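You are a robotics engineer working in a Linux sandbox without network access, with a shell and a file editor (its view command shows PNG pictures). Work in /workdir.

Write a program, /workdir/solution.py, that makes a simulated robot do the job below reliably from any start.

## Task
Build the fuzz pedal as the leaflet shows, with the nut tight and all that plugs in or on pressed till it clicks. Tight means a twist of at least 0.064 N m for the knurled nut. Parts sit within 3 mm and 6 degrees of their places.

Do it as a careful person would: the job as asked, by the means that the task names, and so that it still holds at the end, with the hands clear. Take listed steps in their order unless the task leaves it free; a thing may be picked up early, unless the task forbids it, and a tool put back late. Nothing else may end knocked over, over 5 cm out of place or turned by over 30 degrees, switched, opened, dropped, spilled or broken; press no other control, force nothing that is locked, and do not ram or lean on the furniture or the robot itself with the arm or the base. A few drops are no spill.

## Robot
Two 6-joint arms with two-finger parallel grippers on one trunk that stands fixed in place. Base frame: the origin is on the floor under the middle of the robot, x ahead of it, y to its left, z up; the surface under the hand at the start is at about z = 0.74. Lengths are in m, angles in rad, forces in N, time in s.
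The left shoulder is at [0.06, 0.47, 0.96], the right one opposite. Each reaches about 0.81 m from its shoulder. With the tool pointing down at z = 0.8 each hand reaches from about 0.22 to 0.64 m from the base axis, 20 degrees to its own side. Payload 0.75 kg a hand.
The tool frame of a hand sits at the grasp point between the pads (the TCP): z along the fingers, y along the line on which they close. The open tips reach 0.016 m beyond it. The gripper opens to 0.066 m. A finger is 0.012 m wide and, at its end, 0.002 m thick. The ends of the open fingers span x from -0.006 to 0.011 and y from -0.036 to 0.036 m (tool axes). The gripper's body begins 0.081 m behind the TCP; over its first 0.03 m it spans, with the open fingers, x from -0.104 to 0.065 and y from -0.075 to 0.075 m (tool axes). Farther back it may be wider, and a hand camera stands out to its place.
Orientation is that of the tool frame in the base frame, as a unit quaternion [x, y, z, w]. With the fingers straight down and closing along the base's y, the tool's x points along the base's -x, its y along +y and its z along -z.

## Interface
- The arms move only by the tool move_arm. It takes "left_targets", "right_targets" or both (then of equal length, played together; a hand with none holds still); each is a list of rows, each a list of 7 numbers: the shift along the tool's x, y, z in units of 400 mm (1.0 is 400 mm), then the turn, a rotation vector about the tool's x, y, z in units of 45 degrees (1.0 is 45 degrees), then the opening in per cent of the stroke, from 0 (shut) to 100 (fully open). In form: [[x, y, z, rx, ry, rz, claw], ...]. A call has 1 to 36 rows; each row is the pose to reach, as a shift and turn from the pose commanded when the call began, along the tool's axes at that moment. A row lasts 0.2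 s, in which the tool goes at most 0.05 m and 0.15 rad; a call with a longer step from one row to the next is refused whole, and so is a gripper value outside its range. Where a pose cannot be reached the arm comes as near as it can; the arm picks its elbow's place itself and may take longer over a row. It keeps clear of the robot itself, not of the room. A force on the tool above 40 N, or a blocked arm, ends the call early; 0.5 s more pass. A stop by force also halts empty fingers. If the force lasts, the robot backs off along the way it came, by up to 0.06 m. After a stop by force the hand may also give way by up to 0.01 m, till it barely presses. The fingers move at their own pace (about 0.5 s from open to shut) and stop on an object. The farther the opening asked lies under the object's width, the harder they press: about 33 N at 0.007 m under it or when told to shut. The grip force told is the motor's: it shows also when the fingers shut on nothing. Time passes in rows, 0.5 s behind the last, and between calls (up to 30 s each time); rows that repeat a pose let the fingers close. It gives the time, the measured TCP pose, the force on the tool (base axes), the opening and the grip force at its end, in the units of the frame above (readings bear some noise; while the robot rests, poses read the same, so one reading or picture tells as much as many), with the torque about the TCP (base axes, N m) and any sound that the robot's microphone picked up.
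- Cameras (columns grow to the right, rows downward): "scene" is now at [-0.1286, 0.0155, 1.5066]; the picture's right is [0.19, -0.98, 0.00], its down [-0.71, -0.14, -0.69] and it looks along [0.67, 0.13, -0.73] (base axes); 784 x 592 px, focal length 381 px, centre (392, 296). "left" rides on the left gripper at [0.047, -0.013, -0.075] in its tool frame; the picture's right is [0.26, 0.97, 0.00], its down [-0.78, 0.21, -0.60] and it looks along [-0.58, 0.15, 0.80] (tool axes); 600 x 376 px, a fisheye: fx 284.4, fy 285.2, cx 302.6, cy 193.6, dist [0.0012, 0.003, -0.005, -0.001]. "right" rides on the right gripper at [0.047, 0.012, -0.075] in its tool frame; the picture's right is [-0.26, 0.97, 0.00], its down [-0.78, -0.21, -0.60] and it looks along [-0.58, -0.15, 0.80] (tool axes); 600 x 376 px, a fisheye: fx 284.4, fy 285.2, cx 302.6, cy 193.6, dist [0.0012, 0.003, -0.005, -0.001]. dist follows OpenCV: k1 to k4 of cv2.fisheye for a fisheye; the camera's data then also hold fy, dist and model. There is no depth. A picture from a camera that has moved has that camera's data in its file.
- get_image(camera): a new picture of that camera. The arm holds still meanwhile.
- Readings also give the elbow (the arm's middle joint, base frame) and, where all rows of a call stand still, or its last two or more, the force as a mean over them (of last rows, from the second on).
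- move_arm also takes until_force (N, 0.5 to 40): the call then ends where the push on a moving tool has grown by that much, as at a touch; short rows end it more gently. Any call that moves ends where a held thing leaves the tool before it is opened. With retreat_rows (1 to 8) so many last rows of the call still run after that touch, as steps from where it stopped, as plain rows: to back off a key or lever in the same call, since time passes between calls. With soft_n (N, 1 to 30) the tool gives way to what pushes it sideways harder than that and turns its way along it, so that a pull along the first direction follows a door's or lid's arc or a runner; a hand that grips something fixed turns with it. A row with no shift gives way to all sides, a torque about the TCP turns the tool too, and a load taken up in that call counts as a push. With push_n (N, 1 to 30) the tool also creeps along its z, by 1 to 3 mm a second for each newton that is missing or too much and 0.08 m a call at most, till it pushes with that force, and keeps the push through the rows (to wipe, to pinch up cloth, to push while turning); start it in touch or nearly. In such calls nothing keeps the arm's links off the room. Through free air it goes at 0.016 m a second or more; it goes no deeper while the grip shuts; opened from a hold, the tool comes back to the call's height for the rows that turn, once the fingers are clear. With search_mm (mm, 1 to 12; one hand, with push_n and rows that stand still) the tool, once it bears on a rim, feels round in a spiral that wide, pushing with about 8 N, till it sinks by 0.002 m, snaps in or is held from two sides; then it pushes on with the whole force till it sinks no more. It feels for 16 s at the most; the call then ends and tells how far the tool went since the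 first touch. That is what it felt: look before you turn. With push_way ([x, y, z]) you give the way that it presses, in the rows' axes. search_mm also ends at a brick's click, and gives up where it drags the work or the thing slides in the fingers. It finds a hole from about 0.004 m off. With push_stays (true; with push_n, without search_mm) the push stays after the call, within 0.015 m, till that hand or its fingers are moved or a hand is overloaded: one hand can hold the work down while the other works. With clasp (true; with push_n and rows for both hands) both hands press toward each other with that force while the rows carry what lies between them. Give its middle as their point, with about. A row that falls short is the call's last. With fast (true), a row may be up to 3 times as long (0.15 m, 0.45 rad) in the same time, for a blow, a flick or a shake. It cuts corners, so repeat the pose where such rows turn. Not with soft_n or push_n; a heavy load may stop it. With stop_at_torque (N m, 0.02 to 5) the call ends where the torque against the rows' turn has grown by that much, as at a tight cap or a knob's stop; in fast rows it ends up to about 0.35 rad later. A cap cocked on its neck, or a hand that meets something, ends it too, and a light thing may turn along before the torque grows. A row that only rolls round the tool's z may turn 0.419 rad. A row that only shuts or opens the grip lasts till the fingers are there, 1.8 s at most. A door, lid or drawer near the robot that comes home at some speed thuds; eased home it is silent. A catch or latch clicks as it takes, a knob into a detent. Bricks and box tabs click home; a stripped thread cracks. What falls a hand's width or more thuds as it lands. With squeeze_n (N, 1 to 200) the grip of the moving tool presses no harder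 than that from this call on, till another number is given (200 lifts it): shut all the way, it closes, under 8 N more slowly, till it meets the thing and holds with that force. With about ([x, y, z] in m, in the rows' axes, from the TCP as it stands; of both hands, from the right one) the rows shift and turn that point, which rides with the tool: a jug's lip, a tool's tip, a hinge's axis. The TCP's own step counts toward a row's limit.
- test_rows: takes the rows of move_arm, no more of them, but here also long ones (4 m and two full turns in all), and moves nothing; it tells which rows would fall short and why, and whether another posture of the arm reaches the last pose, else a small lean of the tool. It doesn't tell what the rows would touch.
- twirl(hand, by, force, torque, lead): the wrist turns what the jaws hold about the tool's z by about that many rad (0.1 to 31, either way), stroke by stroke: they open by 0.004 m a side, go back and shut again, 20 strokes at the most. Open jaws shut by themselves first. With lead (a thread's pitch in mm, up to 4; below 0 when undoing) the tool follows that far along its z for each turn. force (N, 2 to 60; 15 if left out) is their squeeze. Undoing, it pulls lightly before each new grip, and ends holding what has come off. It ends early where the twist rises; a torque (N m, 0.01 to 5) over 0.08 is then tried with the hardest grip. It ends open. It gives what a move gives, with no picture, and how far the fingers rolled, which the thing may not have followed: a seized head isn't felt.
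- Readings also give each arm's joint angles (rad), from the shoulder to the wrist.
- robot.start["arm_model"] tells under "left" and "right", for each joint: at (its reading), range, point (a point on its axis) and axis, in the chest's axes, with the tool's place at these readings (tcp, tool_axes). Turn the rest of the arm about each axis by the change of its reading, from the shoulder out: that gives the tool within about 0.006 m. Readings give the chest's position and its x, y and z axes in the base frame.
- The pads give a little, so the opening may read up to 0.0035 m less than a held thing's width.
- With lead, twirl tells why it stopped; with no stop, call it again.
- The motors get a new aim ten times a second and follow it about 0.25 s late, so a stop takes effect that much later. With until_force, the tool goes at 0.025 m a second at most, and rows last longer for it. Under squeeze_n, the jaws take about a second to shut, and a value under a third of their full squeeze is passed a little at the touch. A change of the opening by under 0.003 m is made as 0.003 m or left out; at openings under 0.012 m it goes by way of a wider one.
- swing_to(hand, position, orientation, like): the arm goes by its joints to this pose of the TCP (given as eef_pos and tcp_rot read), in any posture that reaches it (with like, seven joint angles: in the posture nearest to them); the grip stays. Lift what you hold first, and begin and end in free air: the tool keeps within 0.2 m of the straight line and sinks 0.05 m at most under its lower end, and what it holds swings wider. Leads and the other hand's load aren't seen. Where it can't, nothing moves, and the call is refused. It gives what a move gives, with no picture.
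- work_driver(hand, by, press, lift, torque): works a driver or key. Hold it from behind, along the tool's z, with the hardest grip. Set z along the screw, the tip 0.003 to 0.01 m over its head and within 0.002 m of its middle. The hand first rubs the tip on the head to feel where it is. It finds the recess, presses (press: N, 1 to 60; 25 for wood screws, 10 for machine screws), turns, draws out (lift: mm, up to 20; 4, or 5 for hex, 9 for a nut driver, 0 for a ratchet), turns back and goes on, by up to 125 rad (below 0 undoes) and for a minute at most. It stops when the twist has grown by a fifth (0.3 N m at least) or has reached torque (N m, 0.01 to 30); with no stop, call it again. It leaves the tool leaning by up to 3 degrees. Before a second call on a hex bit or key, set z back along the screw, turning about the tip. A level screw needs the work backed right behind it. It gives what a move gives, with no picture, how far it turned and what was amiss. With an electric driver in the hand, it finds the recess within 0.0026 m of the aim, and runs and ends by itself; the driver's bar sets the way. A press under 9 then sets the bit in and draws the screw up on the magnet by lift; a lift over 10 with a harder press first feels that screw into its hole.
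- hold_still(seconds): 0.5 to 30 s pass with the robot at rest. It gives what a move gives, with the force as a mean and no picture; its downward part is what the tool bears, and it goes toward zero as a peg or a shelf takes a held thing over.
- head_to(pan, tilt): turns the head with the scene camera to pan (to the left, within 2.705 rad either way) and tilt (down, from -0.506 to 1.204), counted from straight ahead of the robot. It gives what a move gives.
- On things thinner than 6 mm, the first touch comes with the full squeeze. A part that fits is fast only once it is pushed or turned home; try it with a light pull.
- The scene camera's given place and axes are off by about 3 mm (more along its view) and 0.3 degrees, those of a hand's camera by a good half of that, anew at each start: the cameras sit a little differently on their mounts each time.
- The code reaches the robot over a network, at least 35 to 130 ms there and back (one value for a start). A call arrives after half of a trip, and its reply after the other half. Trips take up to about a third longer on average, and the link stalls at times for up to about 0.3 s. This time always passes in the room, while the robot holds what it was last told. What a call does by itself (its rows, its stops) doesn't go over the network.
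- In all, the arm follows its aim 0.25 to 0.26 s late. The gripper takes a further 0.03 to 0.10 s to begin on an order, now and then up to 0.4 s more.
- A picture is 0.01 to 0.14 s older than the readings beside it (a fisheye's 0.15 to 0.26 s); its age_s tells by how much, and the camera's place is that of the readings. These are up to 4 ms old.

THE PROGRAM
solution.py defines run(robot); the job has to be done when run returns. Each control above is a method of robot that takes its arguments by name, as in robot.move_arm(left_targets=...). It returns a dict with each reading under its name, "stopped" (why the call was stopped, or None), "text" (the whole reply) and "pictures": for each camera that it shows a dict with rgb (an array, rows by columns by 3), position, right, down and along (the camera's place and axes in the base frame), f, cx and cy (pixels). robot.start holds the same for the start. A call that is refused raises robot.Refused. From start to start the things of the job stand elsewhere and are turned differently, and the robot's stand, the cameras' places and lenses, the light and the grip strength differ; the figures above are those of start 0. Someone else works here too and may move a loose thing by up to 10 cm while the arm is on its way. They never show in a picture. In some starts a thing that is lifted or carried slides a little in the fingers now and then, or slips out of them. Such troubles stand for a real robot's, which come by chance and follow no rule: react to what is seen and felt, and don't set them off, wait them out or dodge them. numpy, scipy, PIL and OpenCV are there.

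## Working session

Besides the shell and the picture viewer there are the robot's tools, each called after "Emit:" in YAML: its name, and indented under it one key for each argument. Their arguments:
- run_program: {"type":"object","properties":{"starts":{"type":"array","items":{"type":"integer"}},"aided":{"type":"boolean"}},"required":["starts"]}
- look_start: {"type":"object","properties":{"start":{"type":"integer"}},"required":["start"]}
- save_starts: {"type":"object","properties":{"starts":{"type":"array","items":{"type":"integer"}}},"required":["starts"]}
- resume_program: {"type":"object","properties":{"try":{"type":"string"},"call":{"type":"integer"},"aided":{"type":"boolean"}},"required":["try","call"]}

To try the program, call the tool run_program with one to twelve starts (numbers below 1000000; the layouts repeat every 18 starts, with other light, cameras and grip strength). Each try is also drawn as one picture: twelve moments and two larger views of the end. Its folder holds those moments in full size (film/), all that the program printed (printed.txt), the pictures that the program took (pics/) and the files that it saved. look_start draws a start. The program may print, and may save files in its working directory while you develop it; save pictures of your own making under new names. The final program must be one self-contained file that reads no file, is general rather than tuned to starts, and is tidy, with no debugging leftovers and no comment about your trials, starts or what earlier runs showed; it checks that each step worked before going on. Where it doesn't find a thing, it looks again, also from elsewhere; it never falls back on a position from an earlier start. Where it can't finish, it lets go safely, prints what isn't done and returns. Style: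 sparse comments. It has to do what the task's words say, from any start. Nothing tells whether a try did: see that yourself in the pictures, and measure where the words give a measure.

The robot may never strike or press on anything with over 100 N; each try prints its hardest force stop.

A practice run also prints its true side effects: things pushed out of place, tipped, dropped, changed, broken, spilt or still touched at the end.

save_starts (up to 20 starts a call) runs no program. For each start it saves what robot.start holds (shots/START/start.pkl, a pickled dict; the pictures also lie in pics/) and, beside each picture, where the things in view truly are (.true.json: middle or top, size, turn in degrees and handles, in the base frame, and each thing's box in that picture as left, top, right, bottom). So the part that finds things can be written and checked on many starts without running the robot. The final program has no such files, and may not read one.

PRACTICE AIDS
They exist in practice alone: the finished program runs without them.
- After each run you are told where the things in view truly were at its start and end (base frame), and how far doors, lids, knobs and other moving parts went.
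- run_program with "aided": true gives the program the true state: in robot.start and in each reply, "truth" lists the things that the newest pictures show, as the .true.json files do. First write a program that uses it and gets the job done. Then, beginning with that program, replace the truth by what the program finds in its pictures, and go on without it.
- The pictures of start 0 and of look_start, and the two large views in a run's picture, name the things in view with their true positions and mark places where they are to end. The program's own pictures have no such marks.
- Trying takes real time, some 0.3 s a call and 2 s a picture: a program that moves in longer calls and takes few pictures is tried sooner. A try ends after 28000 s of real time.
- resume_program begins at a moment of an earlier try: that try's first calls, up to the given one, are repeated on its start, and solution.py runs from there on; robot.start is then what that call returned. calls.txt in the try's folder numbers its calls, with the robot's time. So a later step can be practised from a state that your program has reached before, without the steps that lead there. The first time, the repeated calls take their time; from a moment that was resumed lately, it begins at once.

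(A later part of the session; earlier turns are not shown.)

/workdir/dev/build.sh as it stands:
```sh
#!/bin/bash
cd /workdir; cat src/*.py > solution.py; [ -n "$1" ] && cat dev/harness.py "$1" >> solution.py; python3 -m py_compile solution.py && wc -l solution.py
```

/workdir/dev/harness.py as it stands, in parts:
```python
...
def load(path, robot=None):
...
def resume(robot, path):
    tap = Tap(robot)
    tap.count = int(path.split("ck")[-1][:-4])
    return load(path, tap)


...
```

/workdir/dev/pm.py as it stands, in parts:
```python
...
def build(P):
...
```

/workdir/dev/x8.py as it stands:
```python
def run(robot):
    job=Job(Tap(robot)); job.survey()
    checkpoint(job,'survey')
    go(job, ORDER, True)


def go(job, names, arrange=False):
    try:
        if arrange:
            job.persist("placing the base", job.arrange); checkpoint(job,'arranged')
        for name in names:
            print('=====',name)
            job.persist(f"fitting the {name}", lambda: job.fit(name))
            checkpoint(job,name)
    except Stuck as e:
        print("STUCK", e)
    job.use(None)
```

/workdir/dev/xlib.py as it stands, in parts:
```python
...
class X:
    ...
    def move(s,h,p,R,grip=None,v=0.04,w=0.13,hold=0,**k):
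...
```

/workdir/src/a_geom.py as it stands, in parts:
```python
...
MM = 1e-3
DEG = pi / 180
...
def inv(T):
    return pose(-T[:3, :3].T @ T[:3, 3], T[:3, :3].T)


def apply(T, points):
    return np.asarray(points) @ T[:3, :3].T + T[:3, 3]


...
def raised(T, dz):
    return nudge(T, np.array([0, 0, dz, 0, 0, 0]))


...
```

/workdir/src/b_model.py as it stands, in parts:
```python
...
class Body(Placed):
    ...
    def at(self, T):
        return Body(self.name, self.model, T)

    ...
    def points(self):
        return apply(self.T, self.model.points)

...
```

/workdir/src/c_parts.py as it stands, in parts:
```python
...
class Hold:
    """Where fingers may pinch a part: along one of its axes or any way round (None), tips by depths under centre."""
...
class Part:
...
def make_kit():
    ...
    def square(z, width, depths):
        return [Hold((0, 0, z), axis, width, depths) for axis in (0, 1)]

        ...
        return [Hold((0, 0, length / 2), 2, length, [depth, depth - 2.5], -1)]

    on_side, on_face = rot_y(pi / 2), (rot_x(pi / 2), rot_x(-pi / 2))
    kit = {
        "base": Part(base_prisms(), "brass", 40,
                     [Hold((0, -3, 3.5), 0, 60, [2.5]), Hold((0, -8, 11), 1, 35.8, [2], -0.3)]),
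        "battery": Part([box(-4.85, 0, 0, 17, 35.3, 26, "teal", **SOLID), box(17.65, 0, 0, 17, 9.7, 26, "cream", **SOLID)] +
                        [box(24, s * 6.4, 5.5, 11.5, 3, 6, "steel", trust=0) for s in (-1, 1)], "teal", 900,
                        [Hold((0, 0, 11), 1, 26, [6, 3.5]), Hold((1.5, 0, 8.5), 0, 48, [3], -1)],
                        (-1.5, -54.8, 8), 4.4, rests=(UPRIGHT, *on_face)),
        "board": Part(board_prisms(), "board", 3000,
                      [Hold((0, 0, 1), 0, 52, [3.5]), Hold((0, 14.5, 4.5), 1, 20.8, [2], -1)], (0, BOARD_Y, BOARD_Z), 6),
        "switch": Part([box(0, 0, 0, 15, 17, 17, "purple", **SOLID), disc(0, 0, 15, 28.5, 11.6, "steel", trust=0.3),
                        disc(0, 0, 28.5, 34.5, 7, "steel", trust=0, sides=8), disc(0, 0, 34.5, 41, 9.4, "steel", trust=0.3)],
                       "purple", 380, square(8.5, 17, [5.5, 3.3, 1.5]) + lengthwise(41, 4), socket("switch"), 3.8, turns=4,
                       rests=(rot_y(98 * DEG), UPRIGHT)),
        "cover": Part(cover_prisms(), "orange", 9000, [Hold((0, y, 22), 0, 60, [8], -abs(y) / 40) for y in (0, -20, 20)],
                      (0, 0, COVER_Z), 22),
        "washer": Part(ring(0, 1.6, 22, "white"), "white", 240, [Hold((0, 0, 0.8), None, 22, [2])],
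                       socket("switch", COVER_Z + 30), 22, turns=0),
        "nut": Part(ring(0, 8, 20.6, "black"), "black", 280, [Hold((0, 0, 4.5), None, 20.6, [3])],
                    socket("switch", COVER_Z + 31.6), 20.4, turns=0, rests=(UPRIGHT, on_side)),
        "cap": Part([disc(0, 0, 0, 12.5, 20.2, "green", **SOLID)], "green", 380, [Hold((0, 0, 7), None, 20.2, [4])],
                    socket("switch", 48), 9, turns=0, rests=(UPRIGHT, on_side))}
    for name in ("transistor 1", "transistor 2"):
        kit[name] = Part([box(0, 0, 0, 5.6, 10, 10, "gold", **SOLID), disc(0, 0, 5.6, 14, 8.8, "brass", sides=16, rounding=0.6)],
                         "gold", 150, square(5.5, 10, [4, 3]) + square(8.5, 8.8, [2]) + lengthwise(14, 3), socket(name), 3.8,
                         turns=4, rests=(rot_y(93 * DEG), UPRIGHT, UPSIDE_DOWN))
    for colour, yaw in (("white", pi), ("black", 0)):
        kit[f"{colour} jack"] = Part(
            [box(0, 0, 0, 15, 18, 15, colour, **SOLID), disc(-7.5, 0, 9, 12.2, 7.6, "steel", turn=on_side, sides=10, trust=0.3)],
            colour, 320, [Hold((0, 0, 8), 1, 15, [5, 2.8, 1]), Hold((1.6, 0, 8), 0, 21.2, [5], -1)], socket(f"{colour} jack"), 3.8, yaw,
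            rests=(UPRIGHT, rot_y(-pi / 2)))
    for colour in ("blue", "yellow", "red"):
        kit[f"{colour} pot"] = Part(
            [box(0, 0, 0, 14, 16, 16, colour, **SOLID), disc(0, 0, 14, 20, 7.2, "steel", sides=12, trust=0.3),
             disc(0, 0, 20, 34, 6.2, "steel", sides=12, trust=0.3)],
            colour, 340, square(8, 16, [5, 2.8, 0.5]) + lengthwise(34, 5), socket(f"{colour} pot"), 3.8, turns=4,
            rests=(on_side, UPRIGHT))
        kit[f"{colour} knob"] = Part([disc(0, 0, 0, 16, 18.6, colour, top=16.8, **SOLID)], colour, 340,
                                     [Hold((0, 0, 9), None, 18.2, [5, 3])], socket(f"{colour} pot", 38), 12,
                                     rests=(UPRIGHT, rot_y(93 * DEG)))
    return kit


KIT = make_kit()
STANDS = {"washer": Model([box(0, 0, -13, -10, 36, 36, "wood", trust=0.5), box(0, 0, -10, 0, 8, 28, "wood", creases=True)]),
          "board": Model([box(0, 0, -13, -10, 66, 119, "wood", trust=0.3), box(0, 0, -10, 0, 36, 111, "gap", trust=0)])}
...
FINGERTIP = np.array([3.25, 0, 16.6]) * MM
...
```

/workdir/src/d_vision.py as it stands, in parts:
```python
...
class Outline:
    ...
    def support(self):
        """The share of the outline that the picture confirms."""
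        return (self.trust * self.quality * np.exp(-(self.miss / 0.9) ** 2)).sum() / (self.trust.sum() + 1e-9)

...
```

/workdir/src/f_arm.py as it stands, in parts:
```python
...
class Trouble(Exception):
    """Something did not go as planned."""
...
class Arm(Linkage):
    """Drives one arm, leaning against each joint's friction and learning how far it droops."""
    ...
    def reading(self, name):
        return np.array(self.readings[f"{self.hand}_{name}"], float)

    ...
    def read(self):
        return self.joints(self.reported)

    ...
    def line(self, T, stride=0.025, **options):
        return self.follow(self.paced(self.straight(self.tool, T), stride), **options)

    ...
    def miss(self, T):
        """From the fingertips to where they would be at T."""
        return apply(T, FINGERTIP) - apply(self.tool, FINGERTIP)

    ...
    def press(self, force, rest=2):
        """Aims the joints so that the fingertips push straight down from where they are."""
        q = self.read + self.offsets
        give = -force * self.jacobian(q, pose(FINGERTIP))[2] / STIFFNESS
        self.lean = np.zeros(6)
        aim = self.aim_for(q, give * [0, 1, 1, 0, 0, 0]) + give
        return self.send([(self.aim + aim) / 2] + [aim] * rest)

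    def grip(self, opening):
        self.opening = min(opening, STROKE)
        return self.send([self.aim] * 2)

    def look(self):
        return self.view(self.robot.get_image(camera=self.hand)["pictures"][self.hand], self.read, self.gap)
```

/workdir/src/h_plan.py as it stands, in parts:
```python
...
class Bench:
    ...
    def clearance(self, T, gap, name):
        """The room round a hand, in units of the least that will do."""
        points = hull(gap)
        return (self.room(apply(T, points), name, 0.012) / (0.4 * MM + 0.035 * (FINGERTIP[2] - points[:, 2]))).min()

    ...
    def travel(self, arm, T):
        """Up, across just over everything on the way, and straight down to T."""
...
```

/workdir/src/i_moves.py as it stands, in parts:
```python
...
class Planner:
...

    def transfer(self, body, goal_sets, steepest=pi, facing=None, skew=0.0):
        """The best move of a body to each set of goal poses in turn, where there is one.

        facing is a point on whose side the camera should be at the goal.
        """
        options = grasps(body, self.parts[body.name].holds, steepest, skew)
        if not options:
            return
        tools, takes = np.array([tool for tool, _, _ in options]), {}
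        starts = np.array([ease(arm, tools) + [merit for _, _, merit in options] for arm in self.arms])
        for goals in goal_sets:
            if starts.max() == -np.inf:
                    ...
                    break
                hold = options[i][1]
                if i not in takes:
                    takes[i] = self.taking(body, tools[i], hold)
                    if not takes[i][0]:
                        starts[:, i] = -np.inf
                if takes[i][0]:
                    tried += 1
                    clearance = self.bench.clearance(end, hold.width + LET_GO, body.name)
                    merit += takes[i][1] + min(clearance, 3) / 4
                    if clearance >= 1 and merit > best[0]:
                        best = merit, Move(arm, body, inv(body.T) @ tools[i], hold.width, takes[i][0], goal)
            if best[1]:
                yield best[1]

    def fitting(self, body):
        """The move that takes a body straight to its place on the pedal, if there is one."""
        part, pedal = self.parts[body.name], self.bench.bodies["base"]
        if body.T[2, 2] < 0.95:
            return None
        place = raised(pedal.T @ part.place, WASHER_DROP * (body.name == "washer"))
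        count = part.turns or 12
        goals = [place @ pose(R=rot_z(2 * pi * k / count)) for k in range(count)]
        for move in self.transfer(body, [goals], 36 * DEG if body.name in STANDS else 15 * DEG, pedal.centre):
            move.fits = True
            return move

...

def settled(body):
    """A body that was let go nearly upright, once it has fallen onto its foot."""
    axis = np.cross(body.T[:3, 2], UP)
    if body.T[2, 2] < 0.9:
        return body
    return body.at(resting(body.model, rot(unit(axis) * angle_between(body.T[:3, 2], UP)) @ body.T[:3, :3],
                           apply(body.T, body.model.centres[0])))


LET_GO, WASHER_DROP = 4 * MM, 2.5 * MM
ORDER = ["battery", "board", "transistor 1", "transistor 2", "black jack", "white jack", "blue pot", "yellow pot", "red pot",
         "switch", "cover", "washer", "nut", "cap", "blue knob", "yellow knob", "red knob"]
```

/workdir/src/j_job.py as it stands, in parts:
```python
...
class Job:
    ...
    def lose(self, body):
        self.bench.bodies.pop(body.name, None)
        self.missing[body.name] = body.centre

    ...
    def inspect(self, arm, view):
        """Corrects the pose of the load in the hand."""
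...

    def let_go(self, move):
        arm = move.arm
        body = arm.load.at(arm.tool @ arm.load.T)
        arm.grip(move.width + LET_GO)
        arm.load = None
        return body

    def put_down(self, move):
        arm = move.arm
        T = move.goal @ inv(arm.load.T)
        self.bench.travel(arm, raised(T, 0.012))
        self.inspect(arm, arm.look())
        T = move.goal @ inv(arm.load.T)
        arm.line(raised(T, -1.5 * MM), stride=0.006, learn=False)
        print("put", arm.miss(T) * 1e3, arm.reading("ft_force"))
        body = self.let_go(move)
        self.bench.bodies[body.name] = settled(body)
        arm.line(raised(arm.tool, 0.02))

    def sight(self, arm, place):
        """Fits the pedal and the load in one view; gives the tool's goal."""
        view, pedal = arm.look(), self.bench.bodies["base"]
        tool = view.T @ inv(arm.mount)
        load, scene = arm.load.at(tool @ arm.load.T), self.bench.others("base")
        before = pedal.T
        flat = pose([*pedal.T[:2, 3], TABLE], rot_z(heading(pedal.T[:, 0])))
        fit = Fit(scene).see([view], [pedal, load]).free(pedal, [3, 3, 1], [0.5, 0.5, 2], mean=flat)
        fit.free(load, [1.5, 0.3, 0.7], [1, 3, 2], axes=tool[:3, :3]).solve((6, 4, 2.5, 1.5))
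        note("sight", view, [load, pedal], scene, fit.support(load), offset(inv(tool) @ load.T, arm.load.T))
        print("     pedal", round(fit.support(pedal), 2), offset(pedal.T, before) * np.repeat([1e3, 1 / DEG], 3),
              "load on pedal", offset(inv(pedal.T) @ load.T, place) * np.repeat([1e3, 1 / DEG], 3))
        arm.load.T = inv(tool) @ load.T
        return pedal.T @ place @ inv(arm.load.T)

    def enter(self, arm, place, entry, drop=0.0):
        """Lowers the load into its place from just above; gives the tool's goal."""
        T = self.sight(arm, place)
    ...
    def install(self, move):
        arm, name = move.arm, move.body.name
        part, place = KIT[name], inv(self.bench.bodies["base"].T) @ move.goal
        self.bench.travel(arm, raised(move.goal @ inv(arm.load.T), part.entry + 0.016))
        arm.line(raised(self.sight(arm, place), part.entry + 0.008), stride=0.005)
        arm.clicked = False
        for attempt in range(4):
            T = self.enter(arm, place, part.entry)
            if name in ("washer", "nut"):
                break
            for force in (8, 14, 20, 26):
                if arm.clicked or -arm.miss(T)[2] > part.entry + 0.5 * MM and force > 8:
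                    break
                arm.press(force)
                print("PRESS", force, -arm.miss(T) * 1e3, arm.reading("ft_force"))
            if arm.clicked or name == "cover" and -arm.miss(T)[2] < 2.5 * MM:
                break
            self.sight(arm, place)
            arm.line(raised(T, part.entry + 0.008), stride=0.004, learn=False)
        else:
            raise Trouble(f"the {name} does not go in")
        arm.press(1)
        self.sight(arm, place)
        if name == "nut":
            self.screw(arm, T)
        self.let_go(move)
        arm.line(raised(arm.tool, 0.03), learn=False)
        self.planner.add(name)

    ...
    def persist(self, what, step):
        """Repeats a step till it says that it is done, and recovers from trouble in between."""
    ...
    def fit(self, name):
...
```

View /workdir/runs/024_start14/film.png

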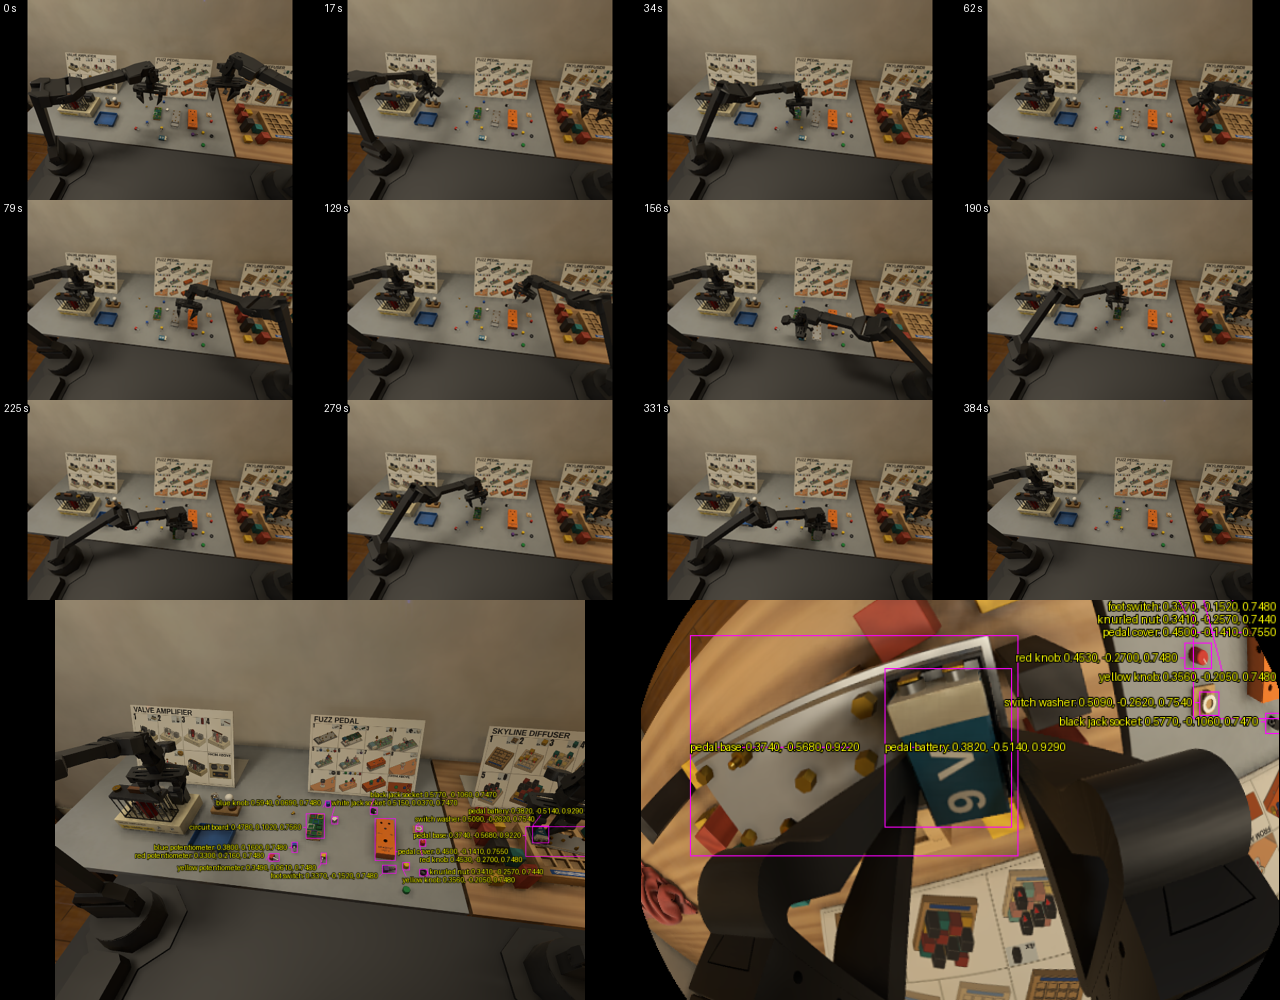

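```bash
cd /workdir && sed -n '86,98p' runs/024*/calls.txt | cut -c1-420; ls runs/024*/ | tr '\n' ' '; cat dev/notes.py; python3 dev/notes.py 024 6 7 6p 7p
```

```text
86 172.4 s move_arm
87 173.1 s move_arm
88 174.9 s move_arm
89 176.1 s move_arm
90 177.2 s move_arm
91 178.4 s move_arm
92 178.4 s get_image
93 180.2 s move_arm
94 181.3 s move_arm
95 185.9 s move_arm
96 190.1 s move_arm
97 190.2 s get_image
98 191.5 s move_arm
calls.txt ck59.pkl ck72.pkl ck94.pkl film film.png im0000.png im0001.png im0002.png im0003.png im0004.png im0005.png im0006.png im0007.png im0008.png im0009.png im0010.png im0011.png im0012.png im0013.png im0014.png im0015.png im0016.png im0017.png im0018.png im0019.png im0020.png im0021.png im0022.png im0023.png im0024.png im0025.png im0026.png im0027.png im0028.png im0029.png im0030.png im0031.png im0032.png im0033.png im0034.png log.pkl note0.pkl note1.pkl note10.pkl note11.pkl note12.pkl note13.pkl note14.pkl note15.pkl note16.pkl note17.pkl note18.pkl note19.pkl note2.pkl note20.pkl note21.pkl note22.pkl note23.pkl note24.pkl note25.pkl note26.pkl note27.pkl note28.pkl note29.pkl note3.pkl note30.pkl note31.pkl note32.pkl note33.pkl note34.pkl note4.pkl note5.pkl note6.pkl note7.pkl note8.pkl note9.pkl pics printed.txt solution.py exec(open('/workdir/dev/L2.py').read()); exec(open('/workdir/dev/harness.py').read())
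def panel(run,k,s=3,w=450,plain=False):
    tag,view,bodies,scene,score=load(f'/workdir/runs/{run}/note{k}.pkl')
    O=[Outline(view,b,scene+bodies) for b in bodies]
    for o in O:
        if len(o.uv): o.match(1.5)
    if s==0: s=float(np.clip(w*.42*np.linalg.norm(bodies[0].centre-view.T[:3,3])/285/max(bodies[0].model.radius,.022),.9,4))
    return text(draw(view,[] if plain else O,s,(view.project(bodies[0].centre),w,w)),f'{k} {tag} {bodies[0].name} {score:.2f}')
if __name__=='__main__':
    run=glob.glob(f'/workdir/runs/{sys.argv[1]}*')[0].split('/')[-1]
    ks=sys.argv[2:]
    w=400 if len(ks)>6 else 520
    sheet([panel(run,int(k.rstrip('p')),0,w,k.endswith('p')) for k in ks],4 if len(ks)>6 else min(3,len(ks)))
```

View /workdir/pics/m.png

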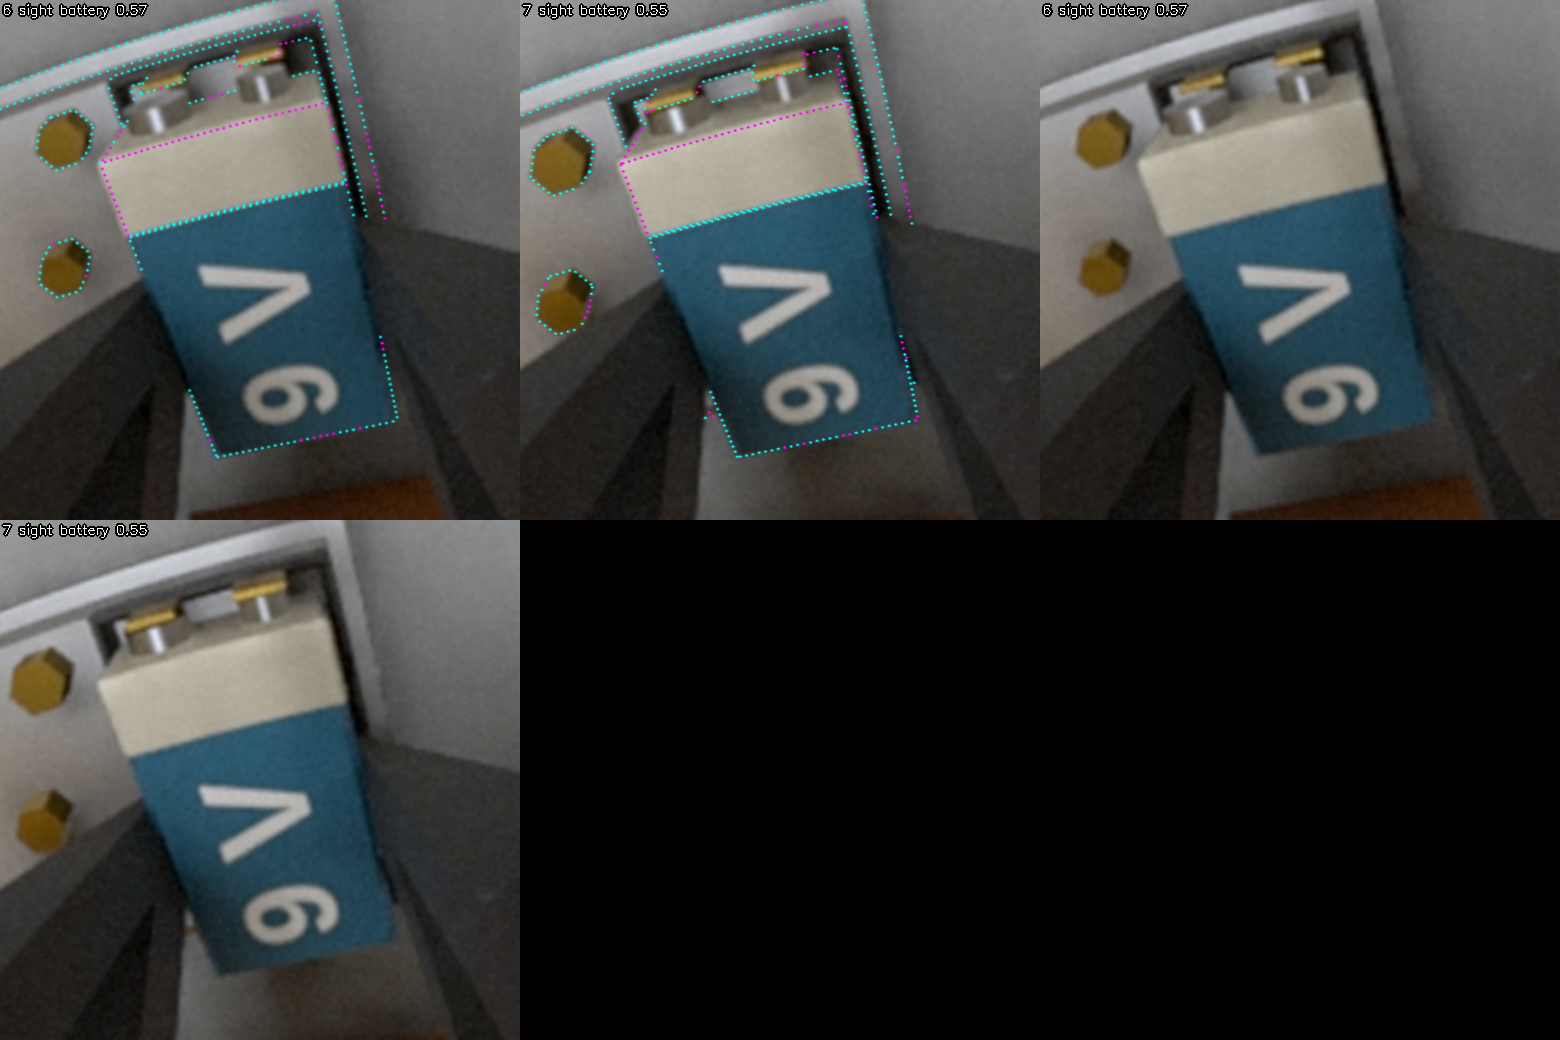

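```bash
cd /workdir && cat dev/L2.py; cat > /tmp/a.py <<'EOF'
exec(open('/workdir/dev/L2.py').read()); exec(open('/workdir/dev/harness.py').read())
j=load('/workdir/runs/024_start14/ck94.pkl')
r=j.arms[0].readings
print({k:v for k,v in r.items() if k.startswith('right') }, j.arms[1].opening, j.move.width)
print(r['text'])
n=load('/workdir/runs/024_start14/note7.pkl')
tag,view,bodies,scene,score=n
tool=view.T@inv(view.arm.mount)
print(apply(inv(bodies[1].T)@tool,FINGERTIP)*1e3, (inv(bodies[1].T)@tool)[:3,:3])
EOF
python3 /tmp/a.py; ls runs/024*/film runs/024*/pics | head -60 | tr '\n' ' '
```

```text
import pickle,json,sys,time,os,glob
for f in sorted(glob.glob('/workdir/src/*.py')): exec(compile(open(f).read(),f,'exec'))
np.set_printoptions(precision=2,suppress=True,linewidth=200)
def draw(view,outs=(),s=3,box_=None,gamma=.8):
    im=cv2.resize((255*(np.clip(view.raw*view.balance,0,255)[:,:,::-1]/255)**gamma).astype('u1'),None,fx=s,fy=s,interpolation=cv2.INTER_CUBIC)
    for o in outs:
        if o.view is not view: continue
        for i,uv in enumerate(o.uv):
            good=o.quality[i]*np.exp(-(o.miss[i]/.9)**2)>.4 if hasattr(o,'miss') else 1
            cv2.circle(im,tuple(((uv+.5)*s*16-8).astype(int)),12,(255,255,0) if good else (255,0,255),-1,cv2.LINE_AA,4)
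    if box_ is not None:
        (cx,cy),w,h=box_; M=np.float32([[1,0,w/2-cx*s],[0,1,h/2-cy*s]]); im=cv2.warpAffine(im,M,(w,h))
    return im
def text(im,t,y=14): cv2.putText(im,t,(2,y),0,.45,(0,0,0),3); cv2.putText(im,t,(2,y),0,.45,(255,255,255)); return im
def sheet(ims,n,name='m'):
    ims=list(ims)
    while len(ims)%n: ims.append(ims[0]*0)
    cv2.imwrite(f'/workdir/pics/{name}.png',np.vstack([np.hstack(ims[i:i+n]) for i in range(0,len(ims),n)]))
def toolT(r,h): return pose(r[h+'_eef_pos'],Rotation.from_quat(r[h+'_tcp_rot']).as_matrix())
def short(n): return n.replace('pedal ','').replace('circuit ','').replace(' socket','').replace('potentiometer','pot').replace('foot ','').replace('switch washer','washer').replace('knurled ','').replace('switch topper','cap')
def truths(things):
    out={}
    for t in things:
        n=short(t['name']); k='transistor 1' if n=='transistor' else n
        if k not in KIT: continue
        R=rot_z(t['yaw']*DEG+(pi if n=='white jack' else 0))@rot_y(t['tilt']*DEG)
        T=pose(np.array(t['centre'])-R@KIT[k].model.centre,R)
        if t['tilt']==0: T[2,3]=t['foot_top_z'][0]
        out[(n,tuple(t['centre']))]=(k,T)
    return list(out.values())
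NOM={'left':pose([0.04705, -0.01248, -0.07482],rot([-0.54407, -0.41858, 1.26354])),'right':pose([0.04716, 0.01247, -0.07579],rot([-0.4485, -0.58223, 1.75981]))}
def loadsurvey(run):
    P=[x for x in pickle.load(open(f'/workdir/runs/{run}/survey.pkl','rb')) if x[0]!='scene']
    A={h:Linkage(h,NOM[h]) for h in HANDS}; V=[]; things=[]
    for c,p,r in P:
        k=sum(v.arm is A[c] for v in V)
        V.append(A[c].view(p,A[c].joints(View(p).T@inv(NOM[c])),.066*({10:.55,11:.22}.get(k,1)))); things+=r.get('truth',[])
    return A,V,truths(things)
RUNS=['008_start3','008_start6','008_start8']+[f'009_start{n}' for n in range(101,107)]
{'right_eef_pos': [0.4087, -0.0466, 0.7938], 'right_tcp_rot': [0.718, 0.695, -0.008, -0.013], 'right_ft_force': [0.0, -0.9, -5.0], 'right_moment': [0.0, -0.16, 0.0], 'right_finger_gap': 0.03, 'right_grip_force': 32.3, 'right_joint angles': [0.873, 0.892, 0.0, 1.047, 0.03, 1.213, 2.464], 'right_elbow': [0.2341, -0.263, 1.1021], 'right_mean force': [1.65, 1.06, 3.81], "right joints allow a turn about the tool's z of": [0.524, -5.411]} 0.0299 0.0259
time_s: 181.3
left_eef_pos: [0.3874, 0.5208, 0.9409]
left_tcp_rot: [-0.077, 0.997, 0.003, 0.008]
left_ft_force: [-0.3, 0.7, 0.0]
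left_moment: [0.0, 0.03, 0.0]
left_finger_gap: 0.0661
left_grip_force: 0.1
left_joint angles: [-0.15, -0.019, 0.0, 2.004, -0.007, 1.143, 0.005]
left_elbow: [0.1131, 0.4781, 1.2609]
right_eef_pos: [0.4087, -0.0466, 0.7938]
right_tcp_rot: [0.718, 0.695, -0.008, -0.013]
right_ft_force: [0.0, -0.9, -5.0]
right_moment: [0.0, -0.16, 0.0]
right_finger_gap: 0.03
right_grip_force: 32.3
right_joint angles: [0.873, 0.892, 0.0, 1.047, 0.03, 1.213, 2.464]
right_elbow: [0.2341, -0.263, 1.1021]
right joints allow a turn about the tool's z of: [0.524, -5.411]
chest position: [-0.0001, 0.0001, 0.9603]
chest axes: [[1.0, 0.0, 0.0], [0.0, 1.0, 0.0], [0.0, 0.0, 1.0]]
head pan, tilt: [0.126, 0.792]
[ -3.16 -54.91  13.7 ] [[ 1.    0.01 -0.02]
 [ 0.01 -1.   -0.  ]
 [-0.02  0.   -1.  ]]
runs/024_start14/film: 00_0s.png 01_17s.png 02_34s.png 03_62s.png 04_79s.png 05_129s.png 06_156s.png 07_190s.png 08_225s.png 09_279s.png 10_331s.png 11_384s.png  runs/024_start14/pics: 000_left.json 000_left.png 000_right.json 000_right.png 000_scene.json 000_scene.png 010_left.json 010_left.png 013_left.json 013_left.png 015_left.json 015_left.png 018_left.json 018_left.png 020_left.json 020_left.png 023_left.json 023_left.png 025_left.json 025_left.png 028_left.json 028_left.png 030_left.json 030_left.png 033_left.json 033_left.png 035_left.json 035_left.png 038_left.json 038_left.png 040_left.json 040_left.png 044_right.json 044_right.png 047_right.json 047_right.png 049_right.json 049_right.png 052_right.json 052_right.png 054_right.json 054_right.png 057_right.json 057_right.png 059_right.json 
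```

```bash
cd /workdir && cat > dev/x9.py <<'EOF'
def run(robot):
    job=resume(robot,'/workdir/runs/024_start14/ck72.pkl')
    plain=Arm.call
    def call(self,name,**kw):
        r=plain(self,name,**kw); print('      ',job.arms[0].robot.count,self.gap,self.reading('grip_force'),self.reading('eef_pos')*1e3,self.reading('ft_force'),round(self.opening,4)); return r
    Arm.call=call
    job.persist('battery',lambda: job.fit('battery'))
    a=job.active
    for o in (.030,.033,.036,.030): a.grip(o)
EOF
dev/build.sh dev/x9.py
```

```text
1915 solution.py
```

Emit:
resume_program:
  try: "024_start14"
  call: 72

```text
start 14: the program ran to its end; ended at 406 s after 209 calls; force stops 0; side effects: none; picture: runs/025_start14/film.png
truly, at the start (base frame, m): pedal base middle [0.448, -0.029, 0.75], turned -95.0 degrees; pedal cover middle [0.45, -0.141, 0.755], turned -92.0 degrees; switch washer middle [0.509, -0.262, 0.754], turned -95.0 degrees; circuit board middle [0.476, 0.102, 0.756], turned -90.0 degrees; pedal battery middle [0.286, 0.044, 0.748], turned -92.0 degrees; transistor middle [0.531, 0.194, 0.745], turned 131.0 degrees; transistor middle [0.61, 0.267, 0.745], turned 57.0 degrees; white jack socket middle [0.515, 0.037, 0.747], turned -37.0 degrees; black jack socket middle [0.577, -0.106, 0.747], turned -117.0 degrees; red potentiometer middle [0.33, 0.216, 0.748], turned -110.0 degrees; yellow potentiometer middle [0.349, 0.061, 0.748], turned 174.0 degrees; blue potentiometer middle [0.38, 0.16, 0.748], turned -167.0 degrees; foot switch middle [0.337, -0.152, 0.748], turned -78.0 degrees; knurled nut middle [0.341, -0.257, 0.744], turned 126.0 degrees; red knob middle [0.453, -0.27, 0.748], turned -64.0 degrees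; yellow knob middle [0.356, -0.205, 0.748], turned -82.0 degrees
truly, at the end (base frame, m): pedal base middle [0.355, -0.045, 0.75], turned 89.0 degrees; pedal cover middle [0.45, -0.141, 0.755], turned -92.0 degrees; switch washer middle [0.509, -0.262, 0.754], turned -95.0 degrees; circuit board middle [0.476, 0.102, 0.756], turned -90.0 degrees; pedal battery middle [0.41, -0.046, 0.757], turned 90.0 degrees; transistor middle [0.531, 0.194, 0.745], turned 131.0 degrees; transistor middle [0.61, 0.267, 0.745], turned 57.0 degrees; white jack socket middle [0.515, 0.037, 0.747], turned -37.0 degrees; black jack socket middle [0.577, -0.106, 0.747], turned -117.0 degrees; red potentiometer middle [0.33, 0.216, 0.748], turned -110.0 degrees; yellow potentiometer middle [0.349, 0.061, 0.748], turned 174.0 degrees; blue potentiometer middle [0.38, 0.16, 0.748], turned -167.0 degrees; foot switch middle [0.337, -0.152, 0.748], turned -78.0 degrees; knurled nut middle [0.341, -0.257, 0.744], turned 126.0 degrees; red knob middle [0.453, -0.27, 0.748], turned -64.0 degrees; yellow knob middle [0.356, -0.205, 0.748], turned -82.0 degrees
6 d [-0.15 -0.17  0.35] [ 0.06 -0.09 -0.16]
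       255 0.0249 33.1 [285.6  49.7 763.9] [0.9 2.1 3.4] 0
put [-1.35 -0.38 -0.01] [0.9 2.1 3.4]
       256 0.03 0.1 [284.9  49.8 762.9] [-0.1 -0.7  0.6] 0.0299
       257 0.03 0.0 [285.2  50.1 785.8] [-0.1  0.4 -3.1] 0.0299
       258 0.0378 0.0 [285.8  52.4 804.1] [-3.1 -7.3  0.9] 0.038
  note 36 locate battery score 0.65 d [-0.07 -0.77 -0.11] [-0.45  0.21  0.05]
       260 0.0378 0.1 [285.1  50.1 783.1] [-0.6 -0.1  0.5] 0.038
       261 0.0378 0.0 [286.2  50.7 765.7] [-3.7 -6.9  0.9] 0.038
take battery miss [-0.37  0.23  0.18]
       262 0.0249 33.3 [287.   51.5 765.6] [-1.  -2.7  0.6] 0
gap 0.0249 0.026000000000000002 33.3 miss [-1.17 -0.65  0.32]
       263 0.0249 33.0 [289.1  51.3 787.6] [ 0.1  2.8 -3. ] 0
  note 37 inspect 1 battery score 0.45 d [-0.63 -0.31 -0.08] [-0.17 -0.08 -0.18]
       265 0.0249 33.1 [406.2 -43.4 792.3] [0.3 1.3 1.6] 0
  note 38 sight battery score 0.56 d [ 0.12  0.08 -0.17] [0.37 0.06 0.33]
     pedal 0.77 [-0.53 -0.99  0.29  0.07 -0.01 -0.35] load on pedal [ 1.81  1.43 19.39  0.46 -0.    0.35]
       267 0.0249 32.3 [408.4 -46.4 784.4] [-0.4 -0.5  1.2] 0
  note 39 sight battery score 0.58 d [ 0.02  0.06 -0.12] [-0.08 -0.04  0.19]
     pedal 0.76 [-0.08 -0.55  0.08 -0.19 -0.05  0.01] load on pedal [-0.73 -1.21 11.56 -0.04  0.16  0.11]
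       269 0.0249 32.9 [407.2 -46.  780. ] [ 1.8  1.3 -0.1] 0
       270 0.0249 32.9 [407.7 -44.8 773.8] [-1.2 -2.4  0.9] 0
ENTER [-0.02 -0.23  7.13] [-0.02 -0.23  7.13] [0.57 0.92 0.97] [-1.2 -2.4  0.9]
       271 0.0249 32.9 [407.7 -45.1 773. ] [0.5 1.  9. ] 0
PRESS 8 [0.56 0.63 0.17] [0.5 1.  9. ]
       272 0.0249 33.1 [407.6 -45.1 772.6] [ 1.   1.6 15.4] 0
PRESS 14 [ 0.49  0.6  -0.22] [ 1.   1.6 15.4]
   [273 move_arm] heard: snap
       273 0.0249 33.0 [407.6 -44.8 771.8] [ 4.1  4.8 21.7] 0
PRESS 20 [ 0.5   0.94 -1.02] [ 4.1  4.8 21.7]
       274 0.0249 33.4 [407.6 -45.2 772.1] [-0.8 -1.1  3.5] 0
  note 40 sight battery score 0.57 d [ 0.16 -0.14 -0.2 ] [0.73 0.68 0.01]
     pedal 0.76 [0.42 0.57 0.33 0.01 0.06 0.21] load on pedal [-0.08  0.02 -0.8   0.25 -0.61  0.19]
       276 0.03 31.9 [407.4 -46.9 770.2] [-0.7 -1.2  2.4] 0.0299
       277 0.03 31.6 [406.6 -49.5 795. ] [-0.4  0.4 -5.6] 0.0299
       278 0.03 32.1 [406.7 -49.2 795.5] [ 0.1 -0.7 -5.4] 0.03
       279 0.0328 0.0 [407.9 -47.7 801.2] [ 0.2  0.3 -1.9] 0.033
       280 0.0358 0.0 [409.8 -45.  804.8] [ 2.9  3.5 -1.6] 0.036
       281 0.03 0.0 [408.6 -46.4 805. ] [ 0.  -0.6 -1.4] 0.03
```

```bash
cd /workdir && cut -c1-160 runs/025*/printed.txt | head -90
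```

```text
       73 0.0372 0.1 [283.   51.  802.7] [-1.3 -4.4 -0.4] 0.038
  note 0 locate battery score 0.59 d [-0.86  1.1   0.2 ] [ 0.54 -0.25  0.14]
       75 0.0372 0.0 [282.8  53.  784.1] [0.4 1.2 1.3] 0.038
       76 0.0372 0.0 [279.9  52.9 764.4] [-1.9 -6.1  1.8] 0.038
take battery miss [2.47 0.85 1.47]
       77 0.0249 33.1 [280.4  53.3 764.3] [-0.9 -3.8  2.9] 0
gap 0.0249 0.026000000000000002 33.1 miss [1.95 0.43 1.58]
       78 0.0249 33.1 [280.8  54.5 785.9] [ 0.8  0.3 -2.5] 0
  note 1 inspect 1 battery score 0.43 d [-0.55 -0.29 -0.52] [-0.16 -0.24 -0.22]
       80 0.0249 33.3 [409.6 -41.2 791.6] [1.2 1.4 1.4] 0
  note 2 sight battery score 0.54 d [ 0.18  0.11 -0.28] [0.32 0.13 0.67]
     pedal 0.79 [-0.78 -0.37 -0.16 -0.05  0.38 -0.06] load on pedal [ 0.69  0.03 20.49 -0.24 -0.36 -0.53]
       82 0.0249 32.5 [410.4 -40.7 782.6] [-5.1 -4.9  0.3] 0
  note 3 sight battery score 0.55 d [ 0.09  0.21 -0.1 ] [-0.63  0.14 -0.23]
     pedal 0.77 [ 0.24  0.07  0.19  0.02  0.   -0.02] load on pedal [ 1.11 -0.62 11.42 -0.53 -0.15  0.21]
       84 0.0249 33.1 [409.1 -40.8 779.5] [-1.8 -2.3  0.1] 0
       85 0.0249 33.3 [409.5 -40.5 779.4] [-2.  -2.5  1.4] 0
       86 0.0249 32.7 [409.3 -41.6 778.3] [0.1 0.8 0.3] 0
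       87 0.0249 33.3 [409.5 -42.8 777.4] [-2.9 -3.4  0.3] 0
       88 0.0249 32.7 [410.3 -41.6 777.4] [ 2.5  3.1 -2. ] 0
       89 0.0249 33.1 [410.  -41.4 772.1] [-0.7 -0.4  5.3] 0
ENTER [-0.81  0.9   8.32] [0.32 0.17 6.2 ] [0.07 0.39 0.92] [-0.7 -0.4  5.3]
       90 0.0249 33.2 [410.1 -41.3 771.8] [ 1.8  2.1 13.5] 0
PRESS 8 [0.14 0.54 0.6 ] [ 1.8  2.1 13.5]
       91 0.0249 32.9 [410.  -41.3 771.6] [ 1.2  1.8 18.8] 0
PRESS 14 [0.03 0.62 0.39] [ 1.2  1.8 18.8]
       92 0.0249 33.0 [410.  -41.3 771.3] [-1.7  0.4 21.4] 0
PRESS 20 [0.05 0.65 0.09] [-1.7  0.4 21.4]
       93 0.0249 33.0 [410.1 -41.2 771.2] [ 0.9  1.  28.9] 0
PRESS 26 [ 0.18  0.73 -0.  ] [ 0.9  1.  28.9]
  note 4 sight battery score 0.55 d [-0.03 -0.11  0.02] [ 0.51 -0.06  0.04]
     pedal 0.72 [ 0.21  0.84 -0.62  0.02  0.13  0.32] load on pedal [-0.39  0.13  0.72 -0.05 -0.49 -0.26]
       95 0.0249 33.2 [410.5 -41.7 784.7] [ 0.8  0.6 -3.7] 0
  note 5 sight battery score 0.53 d [ 0.1   0.05 -0.08] [-0.07  0.18  0.05]
     pedal 0.77 [-0.04 -0.91  0.72  0.09 -0.05 -0.28] load on pedal [ 0.18 -0.23 13.56  0.4  -0.07 -0.13]
       97 0.0249 32.9 [410.4 -42.3 777.7] [1.4 1.  0.8] 0
       98 0.0249 33.0 [409.2 -44.  777.9] [ 4.2  4.5 -3.2] 0
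       99 0.0249 32.9 [411.  -41.7 778.6] [-5.1 -5.6  1.3] 0
       100 0.0249 33.0 [410.8 -42.  778.8] [ 3.9  3.6 -2.5] 0
       101 0.0249 33.0 [410.3 -41.  779.7] [ 5.4  4.9 -2.6] 0
       102 0.0249 33.0 [409.7 -41.8 772.1] [-1.5 -1.5  4.6] 0
ENTER [ 0.35 -0.36  6.57] [0.35 0.86 8.59] [-0.41  0.08  0.98] [-1.5 -1.5  4.6]
       103 0.0249 33.0 [409.7 -41.7 771.9] [ 2.   0.7 10.3] 0
PRESS 8 [-0.43  0.15  0.78] [ 2.   0.7 10.3]
       104 0.0249 33.0 [409.7 -41.6 771.7] [ 3.5  3.5 17.7] 0
PRESS 14 [-0.4   0.31  0.58] [ 3.5  3.5 17.7]
       105 0.0249 32.7 [409.6 -41.5 771.6] [ 0.3  1.4 20.7] 0
PRESS 20 [-0.5   0.41  0.48] [ 0.3  1.4 20.7]
       106 0.0249 33.2 [409.5 -41.3 771.4] [ 6.   7.2 27.2] 0
PRESS 26 [-0.56  0.67  0.27] [ 6.   7.2 27.2]
  note 6 sight battery score 0.55 d [-0.01  0.04  0.13] [-0.26  0.12 -0.24]
     pedal 0.72 [-0.31  0.83 -0.43 -0.08 -0.02  0.09] load on pedal [-0.24  0.2   0.56 -0.4  -0.55  0.11]
       108 0.0249 32.9 [409.7 -43.  783.7] [-0.2  1.  -2.8] 0
  note 7 sight battery score 0.56 d [ 0.1   0.05 -0.29] [ 0.   -0.06  0.44]
     pedal 0.78 [-0.49 -1.28  0.49  0.13 -0.03 -0.28] load on pedal [-0.42 -0.48 12.66 -0.15  0.06 -0.11]
       110 0.0249 32.8 [408.8 -43.  777.5] [-3.5 -3.8  0.6] 0
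       111 0.0249 33.2 [410.5 -40.9 780.3] [-0.9 -1.  -1.8] 0
       112 0.0249 32.4 [409.6 -41.6 778. ] [ 6.2  5.4 -1.2] 0
       113 0.0249 32.8 [408.6 -43.1 779.3] [ 4.9  5.1 -2.6] 0
       114 0.0249 33.4 [409.5 -43.1 778.6] [-4.5 -4.8 -0.4] 0
       115 0.0249 32.9 [411.9 -41.6 776.5] [-0.4 -2.4  6.5] 0
ENTER [-0.52 -0.52  6.45] [ 0.19 -0.51  7.53] [2.75 1.13 5.43] [-0.4 -2.4  6.5]
       116 0.0249 33.4 [411.9 -41.6 776. ] [1.3 2.4 8.1] 0
PRESS 8 [2.74 1.13 4.93] [1.3 2.4 8.1]
  note 8 sight battery score 0.55 d [ 0.03 -0.12 -0.04] [-0.03  0.63 -0.52]
     pedal 0.77 [-0.05  0.53 -0.66  0.08  0.11  0.17] load on pedal [ 0.53 -2.64  5.76 -0.58 -0.99  0.44]
       118 0.0249 32.8 [408.9 -42.3 785.1] [ 4.2  4.2 -2. ] 0
  note 9 sight battery score 0.52 d [-0.05  0.08  0.1 ] [-0.03  0.46  0.27]
     pedal 0.75 [-0.59 -1.04  0.49 -0.32  0.16 -0.06] load on pedal [ 0.64 -0.05 14.39 -0.24 -1.51  0.02]
       120 0.0249 32.8 [408.3 -42.9 777.9] [-3.7 -5.9  1.5] 0
       121 0.0249 33.0 [409.4 -41.  772.3] [-5.6 -8.6  4.8] 0
ENTER [-0.27 -0.47  7.32] [-0.27 -0.47  7.32] [0.75 1.35 1.73] [-5.6 -8.6  4.8]
       122 0.0249 33.1 [409.4 -40.9 772.1] [-0.2 -0.2 10. ] 0
PRESS 8 [0.75 1.45 1.53] [-0.2 -0.2 10. ]
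       123 0.0249 32.5 [409.4 -40.8 771.9] [ 0.8  0.6 16.2] 0
PRESS 14 [0.75 1.55 1.33] [ 0.8  0.6 16.2]
       124 0.0249 32.6 [409.4 -40.7 771.8] [-2.1 -1.6 20.1] 0
PRESS 20 [0.75 1.65 1.23] [-2.1 -1.6 20.1]
       125 0.0249 33.1 [409.6 -40.6 771.3] [-2.3 -2.6 26.5] 0
PRESS 26 [0.95 1.75 0.73] [-2.3 -2.6 26.5]
  note 10 sight battery score 0.54 d [ 0.44  0.02 -0.31] [-0.13  0.8  -0.1 ]
     pedal 0.74 [ 0.82  1.56 -0.55  0.11 -0.09  0.03] load on pedal [ 0.62 -0.14  1.49  0.02 -0.58  0.04]
       127 0.0249 32.8 [409.5 -41.7 784.5] [ 4.6  6.4 -2.9] 0
battery: the battery does not go in
       128 0.0249 32.9 [410.3 -41.2 806.5] [-0.9  1.  -3.1] 0
       129 0.0249 33.3 [282.1  53.5 776. ] [0.5 0.9 1.8] 0
  note 11 inspect 1 battery score 0.46 d [-0.53 -0.3   0.61] [ 0.38 -0.74 -0.34]
       131 0.0249 33.1 [282.6  52.2 764.2] [-1.3 -4.1  3.3] 0
put [-0.57  0.12 -0.5 ] [-1.3 -4.1  3.3]
       132 0.03 0.0 [282.2  52.  762.5] [-3.  -6.6  1.3] 0.0299
```

```bash
cd /workdir && python3 - <<'EOF'
s=open('src/c_parts.py').read()
s=s.replace("Hold((0, 0, 11), 1, 26, [6, 3.5])","Hold((0, 0, 11), 1, 26, [5.5, 3])")
s=s.replace("square(8.5, 17, [5.5, 3.3, 1.5])","square(8.5, 17, [5.5, 3.5, 1.5])")
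s=s.replace("[5, 2.8, 1]","[5, 3, 1]").replace("[5, 2.8, 0.5]","[5, 3, 1]")
open('src/c_parts.py','w').write(s)
s=open('src/i_moves.py').read()
s=s.replace("def transfer(self, body, goal_sets, steepest=pi, facing=None, skew=0.0):","def transfer(self, body, goal_sets, steepest=pi, facing=None, skew=0.0, sink=0.0):")
s=s.replace("facing is a point on whose side the camera should be at the goal.","facing is a point on whose side the camera should be at the goal; sink is the room needed under the fingers there.")
s=s.replace("clearance = self.bench.clearance(end, hold.width + LET_GO, body.name)","clearance = self.bench.clearance(raised(end, -sink), hold.width + LET_GO, body.name)")
s=s.replace('''        for move in self.transfer(body, [goals], 36 * DEG if body.name in STANDS else 15 * DEG, pedal.centre):''','''        steepest, sink = (36 * DEG, 0) if body.name in STANDS else (15 * DEG, 2 * MM)
        for move in self.transfer(body, [goals], steepest, pedal.centre, sink=sink):''')
s=s.replace('''def settled(body):
    """A body that was let go nearly upright, once it has fallen onto its foot."""''','''def settled(body):
    """A body that was let go nearly upright, once it has fallen onto its foot."""''')
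open('src/i_moves.py','w').write(s)
s=open('src/j_job.py').read()
a=s.index("    def let_go("); b=s.index("    def sight(")
s=s[:a]+'''    def let_go(self, move):
        """Opens as far as there is room, and farther if the fingers still bear on something."""
        arm = move.arm
        body, arm.load = arm.load.at(arm.tool @ arm.load.T), None
        room = {spare: min(self.bench.clearance(arm.tool, move.width + spare, None), 1) for spare in (10 * MM, 7 * MM, LET_GO)}
        arm.grip(move.width + max(room, key=lambda spare: room[spare] + 10 * spare))
        for _ in range(3):
            if arm.reading("grip_force") > 3:
                arm.grip(arm.opening + 4 * MM)
        print("let go", arm.gap, arm.reading("grip_force"))
        return body

    def put_down(self, move):
        arm = move.arm
        self.bench.travel(arm, raised(move.goal @ inv(arm.load.T), 0.012))
        self.inspect(arm, arm.look())
        T = move.goal @ inv(arm.load.T)
        arm.line(raised(T, -1.5 * MM), stride=0.006, learn=False)
        print("put", arm.miss(T) * 1e3, arm.reading("ft_force"))
        body = settled(self.let_go(move))
        body.T = raised(body.T, body.at(move.goal).points[:, 2].min() - body.points[:, 2].min())
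        self.bench.bodies[body.name] = body
        arm.line(raised(arm.tool, 0.02))

'''+s[b:]
s=s.replace('''        arm.load.T = inv(tool) @ load.T
        return pedal.T''','''        arm.load.T = inv(tool) @ load.T
        if fit.support(pedal) < 0.2:
            self.lose(pedal)
            raise Trouble("the pedal is not where it was")
        return pedal.T''')
s=s.replace("        arm.press(1)\n","        arm.press(0)\n")
s=s.replace("for attempt in range(4):","for attempt in range(6):")
open('src/j_job.py','w').write(s)
EOF
cat > dev/x9.py <<'EOF'
exec(open('/workdir/dev/x8.py').read())
def run(robot):
    job=resume(robot,'/workdir/runs/024_start14/ck72.pkl'); job.planner.parts.update({k:v for k,v in KIT.items() if k!='base'})
    go(job,ORDER)
EOF
cat > dev/rs.sh <<'EOF'
#!/bin/bash
# rs.sh RUN CALL FIRSTPART [LASTPART]
cd /workdir; R=$(ls -d runs/$1*); (cat dev/x8.py; cat <<EOT


def run(robot):
    job=resume(robot,'/workdir/$R/ck$2.pkl'); job.planner.parts.update({k:v for k,v in KIT.items() if k!='base'})
    go(job,ORDER[ORDER.index('$3'):ORDER.index('${4:-red knob}')+1])
EOT
) > dev/x9.py; dev/build.sh dev/x9.py
EOF
chmod +x dev/rs.sh; dev/rs.sh 024 72 battery
```

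```text
1937 solution.py
```

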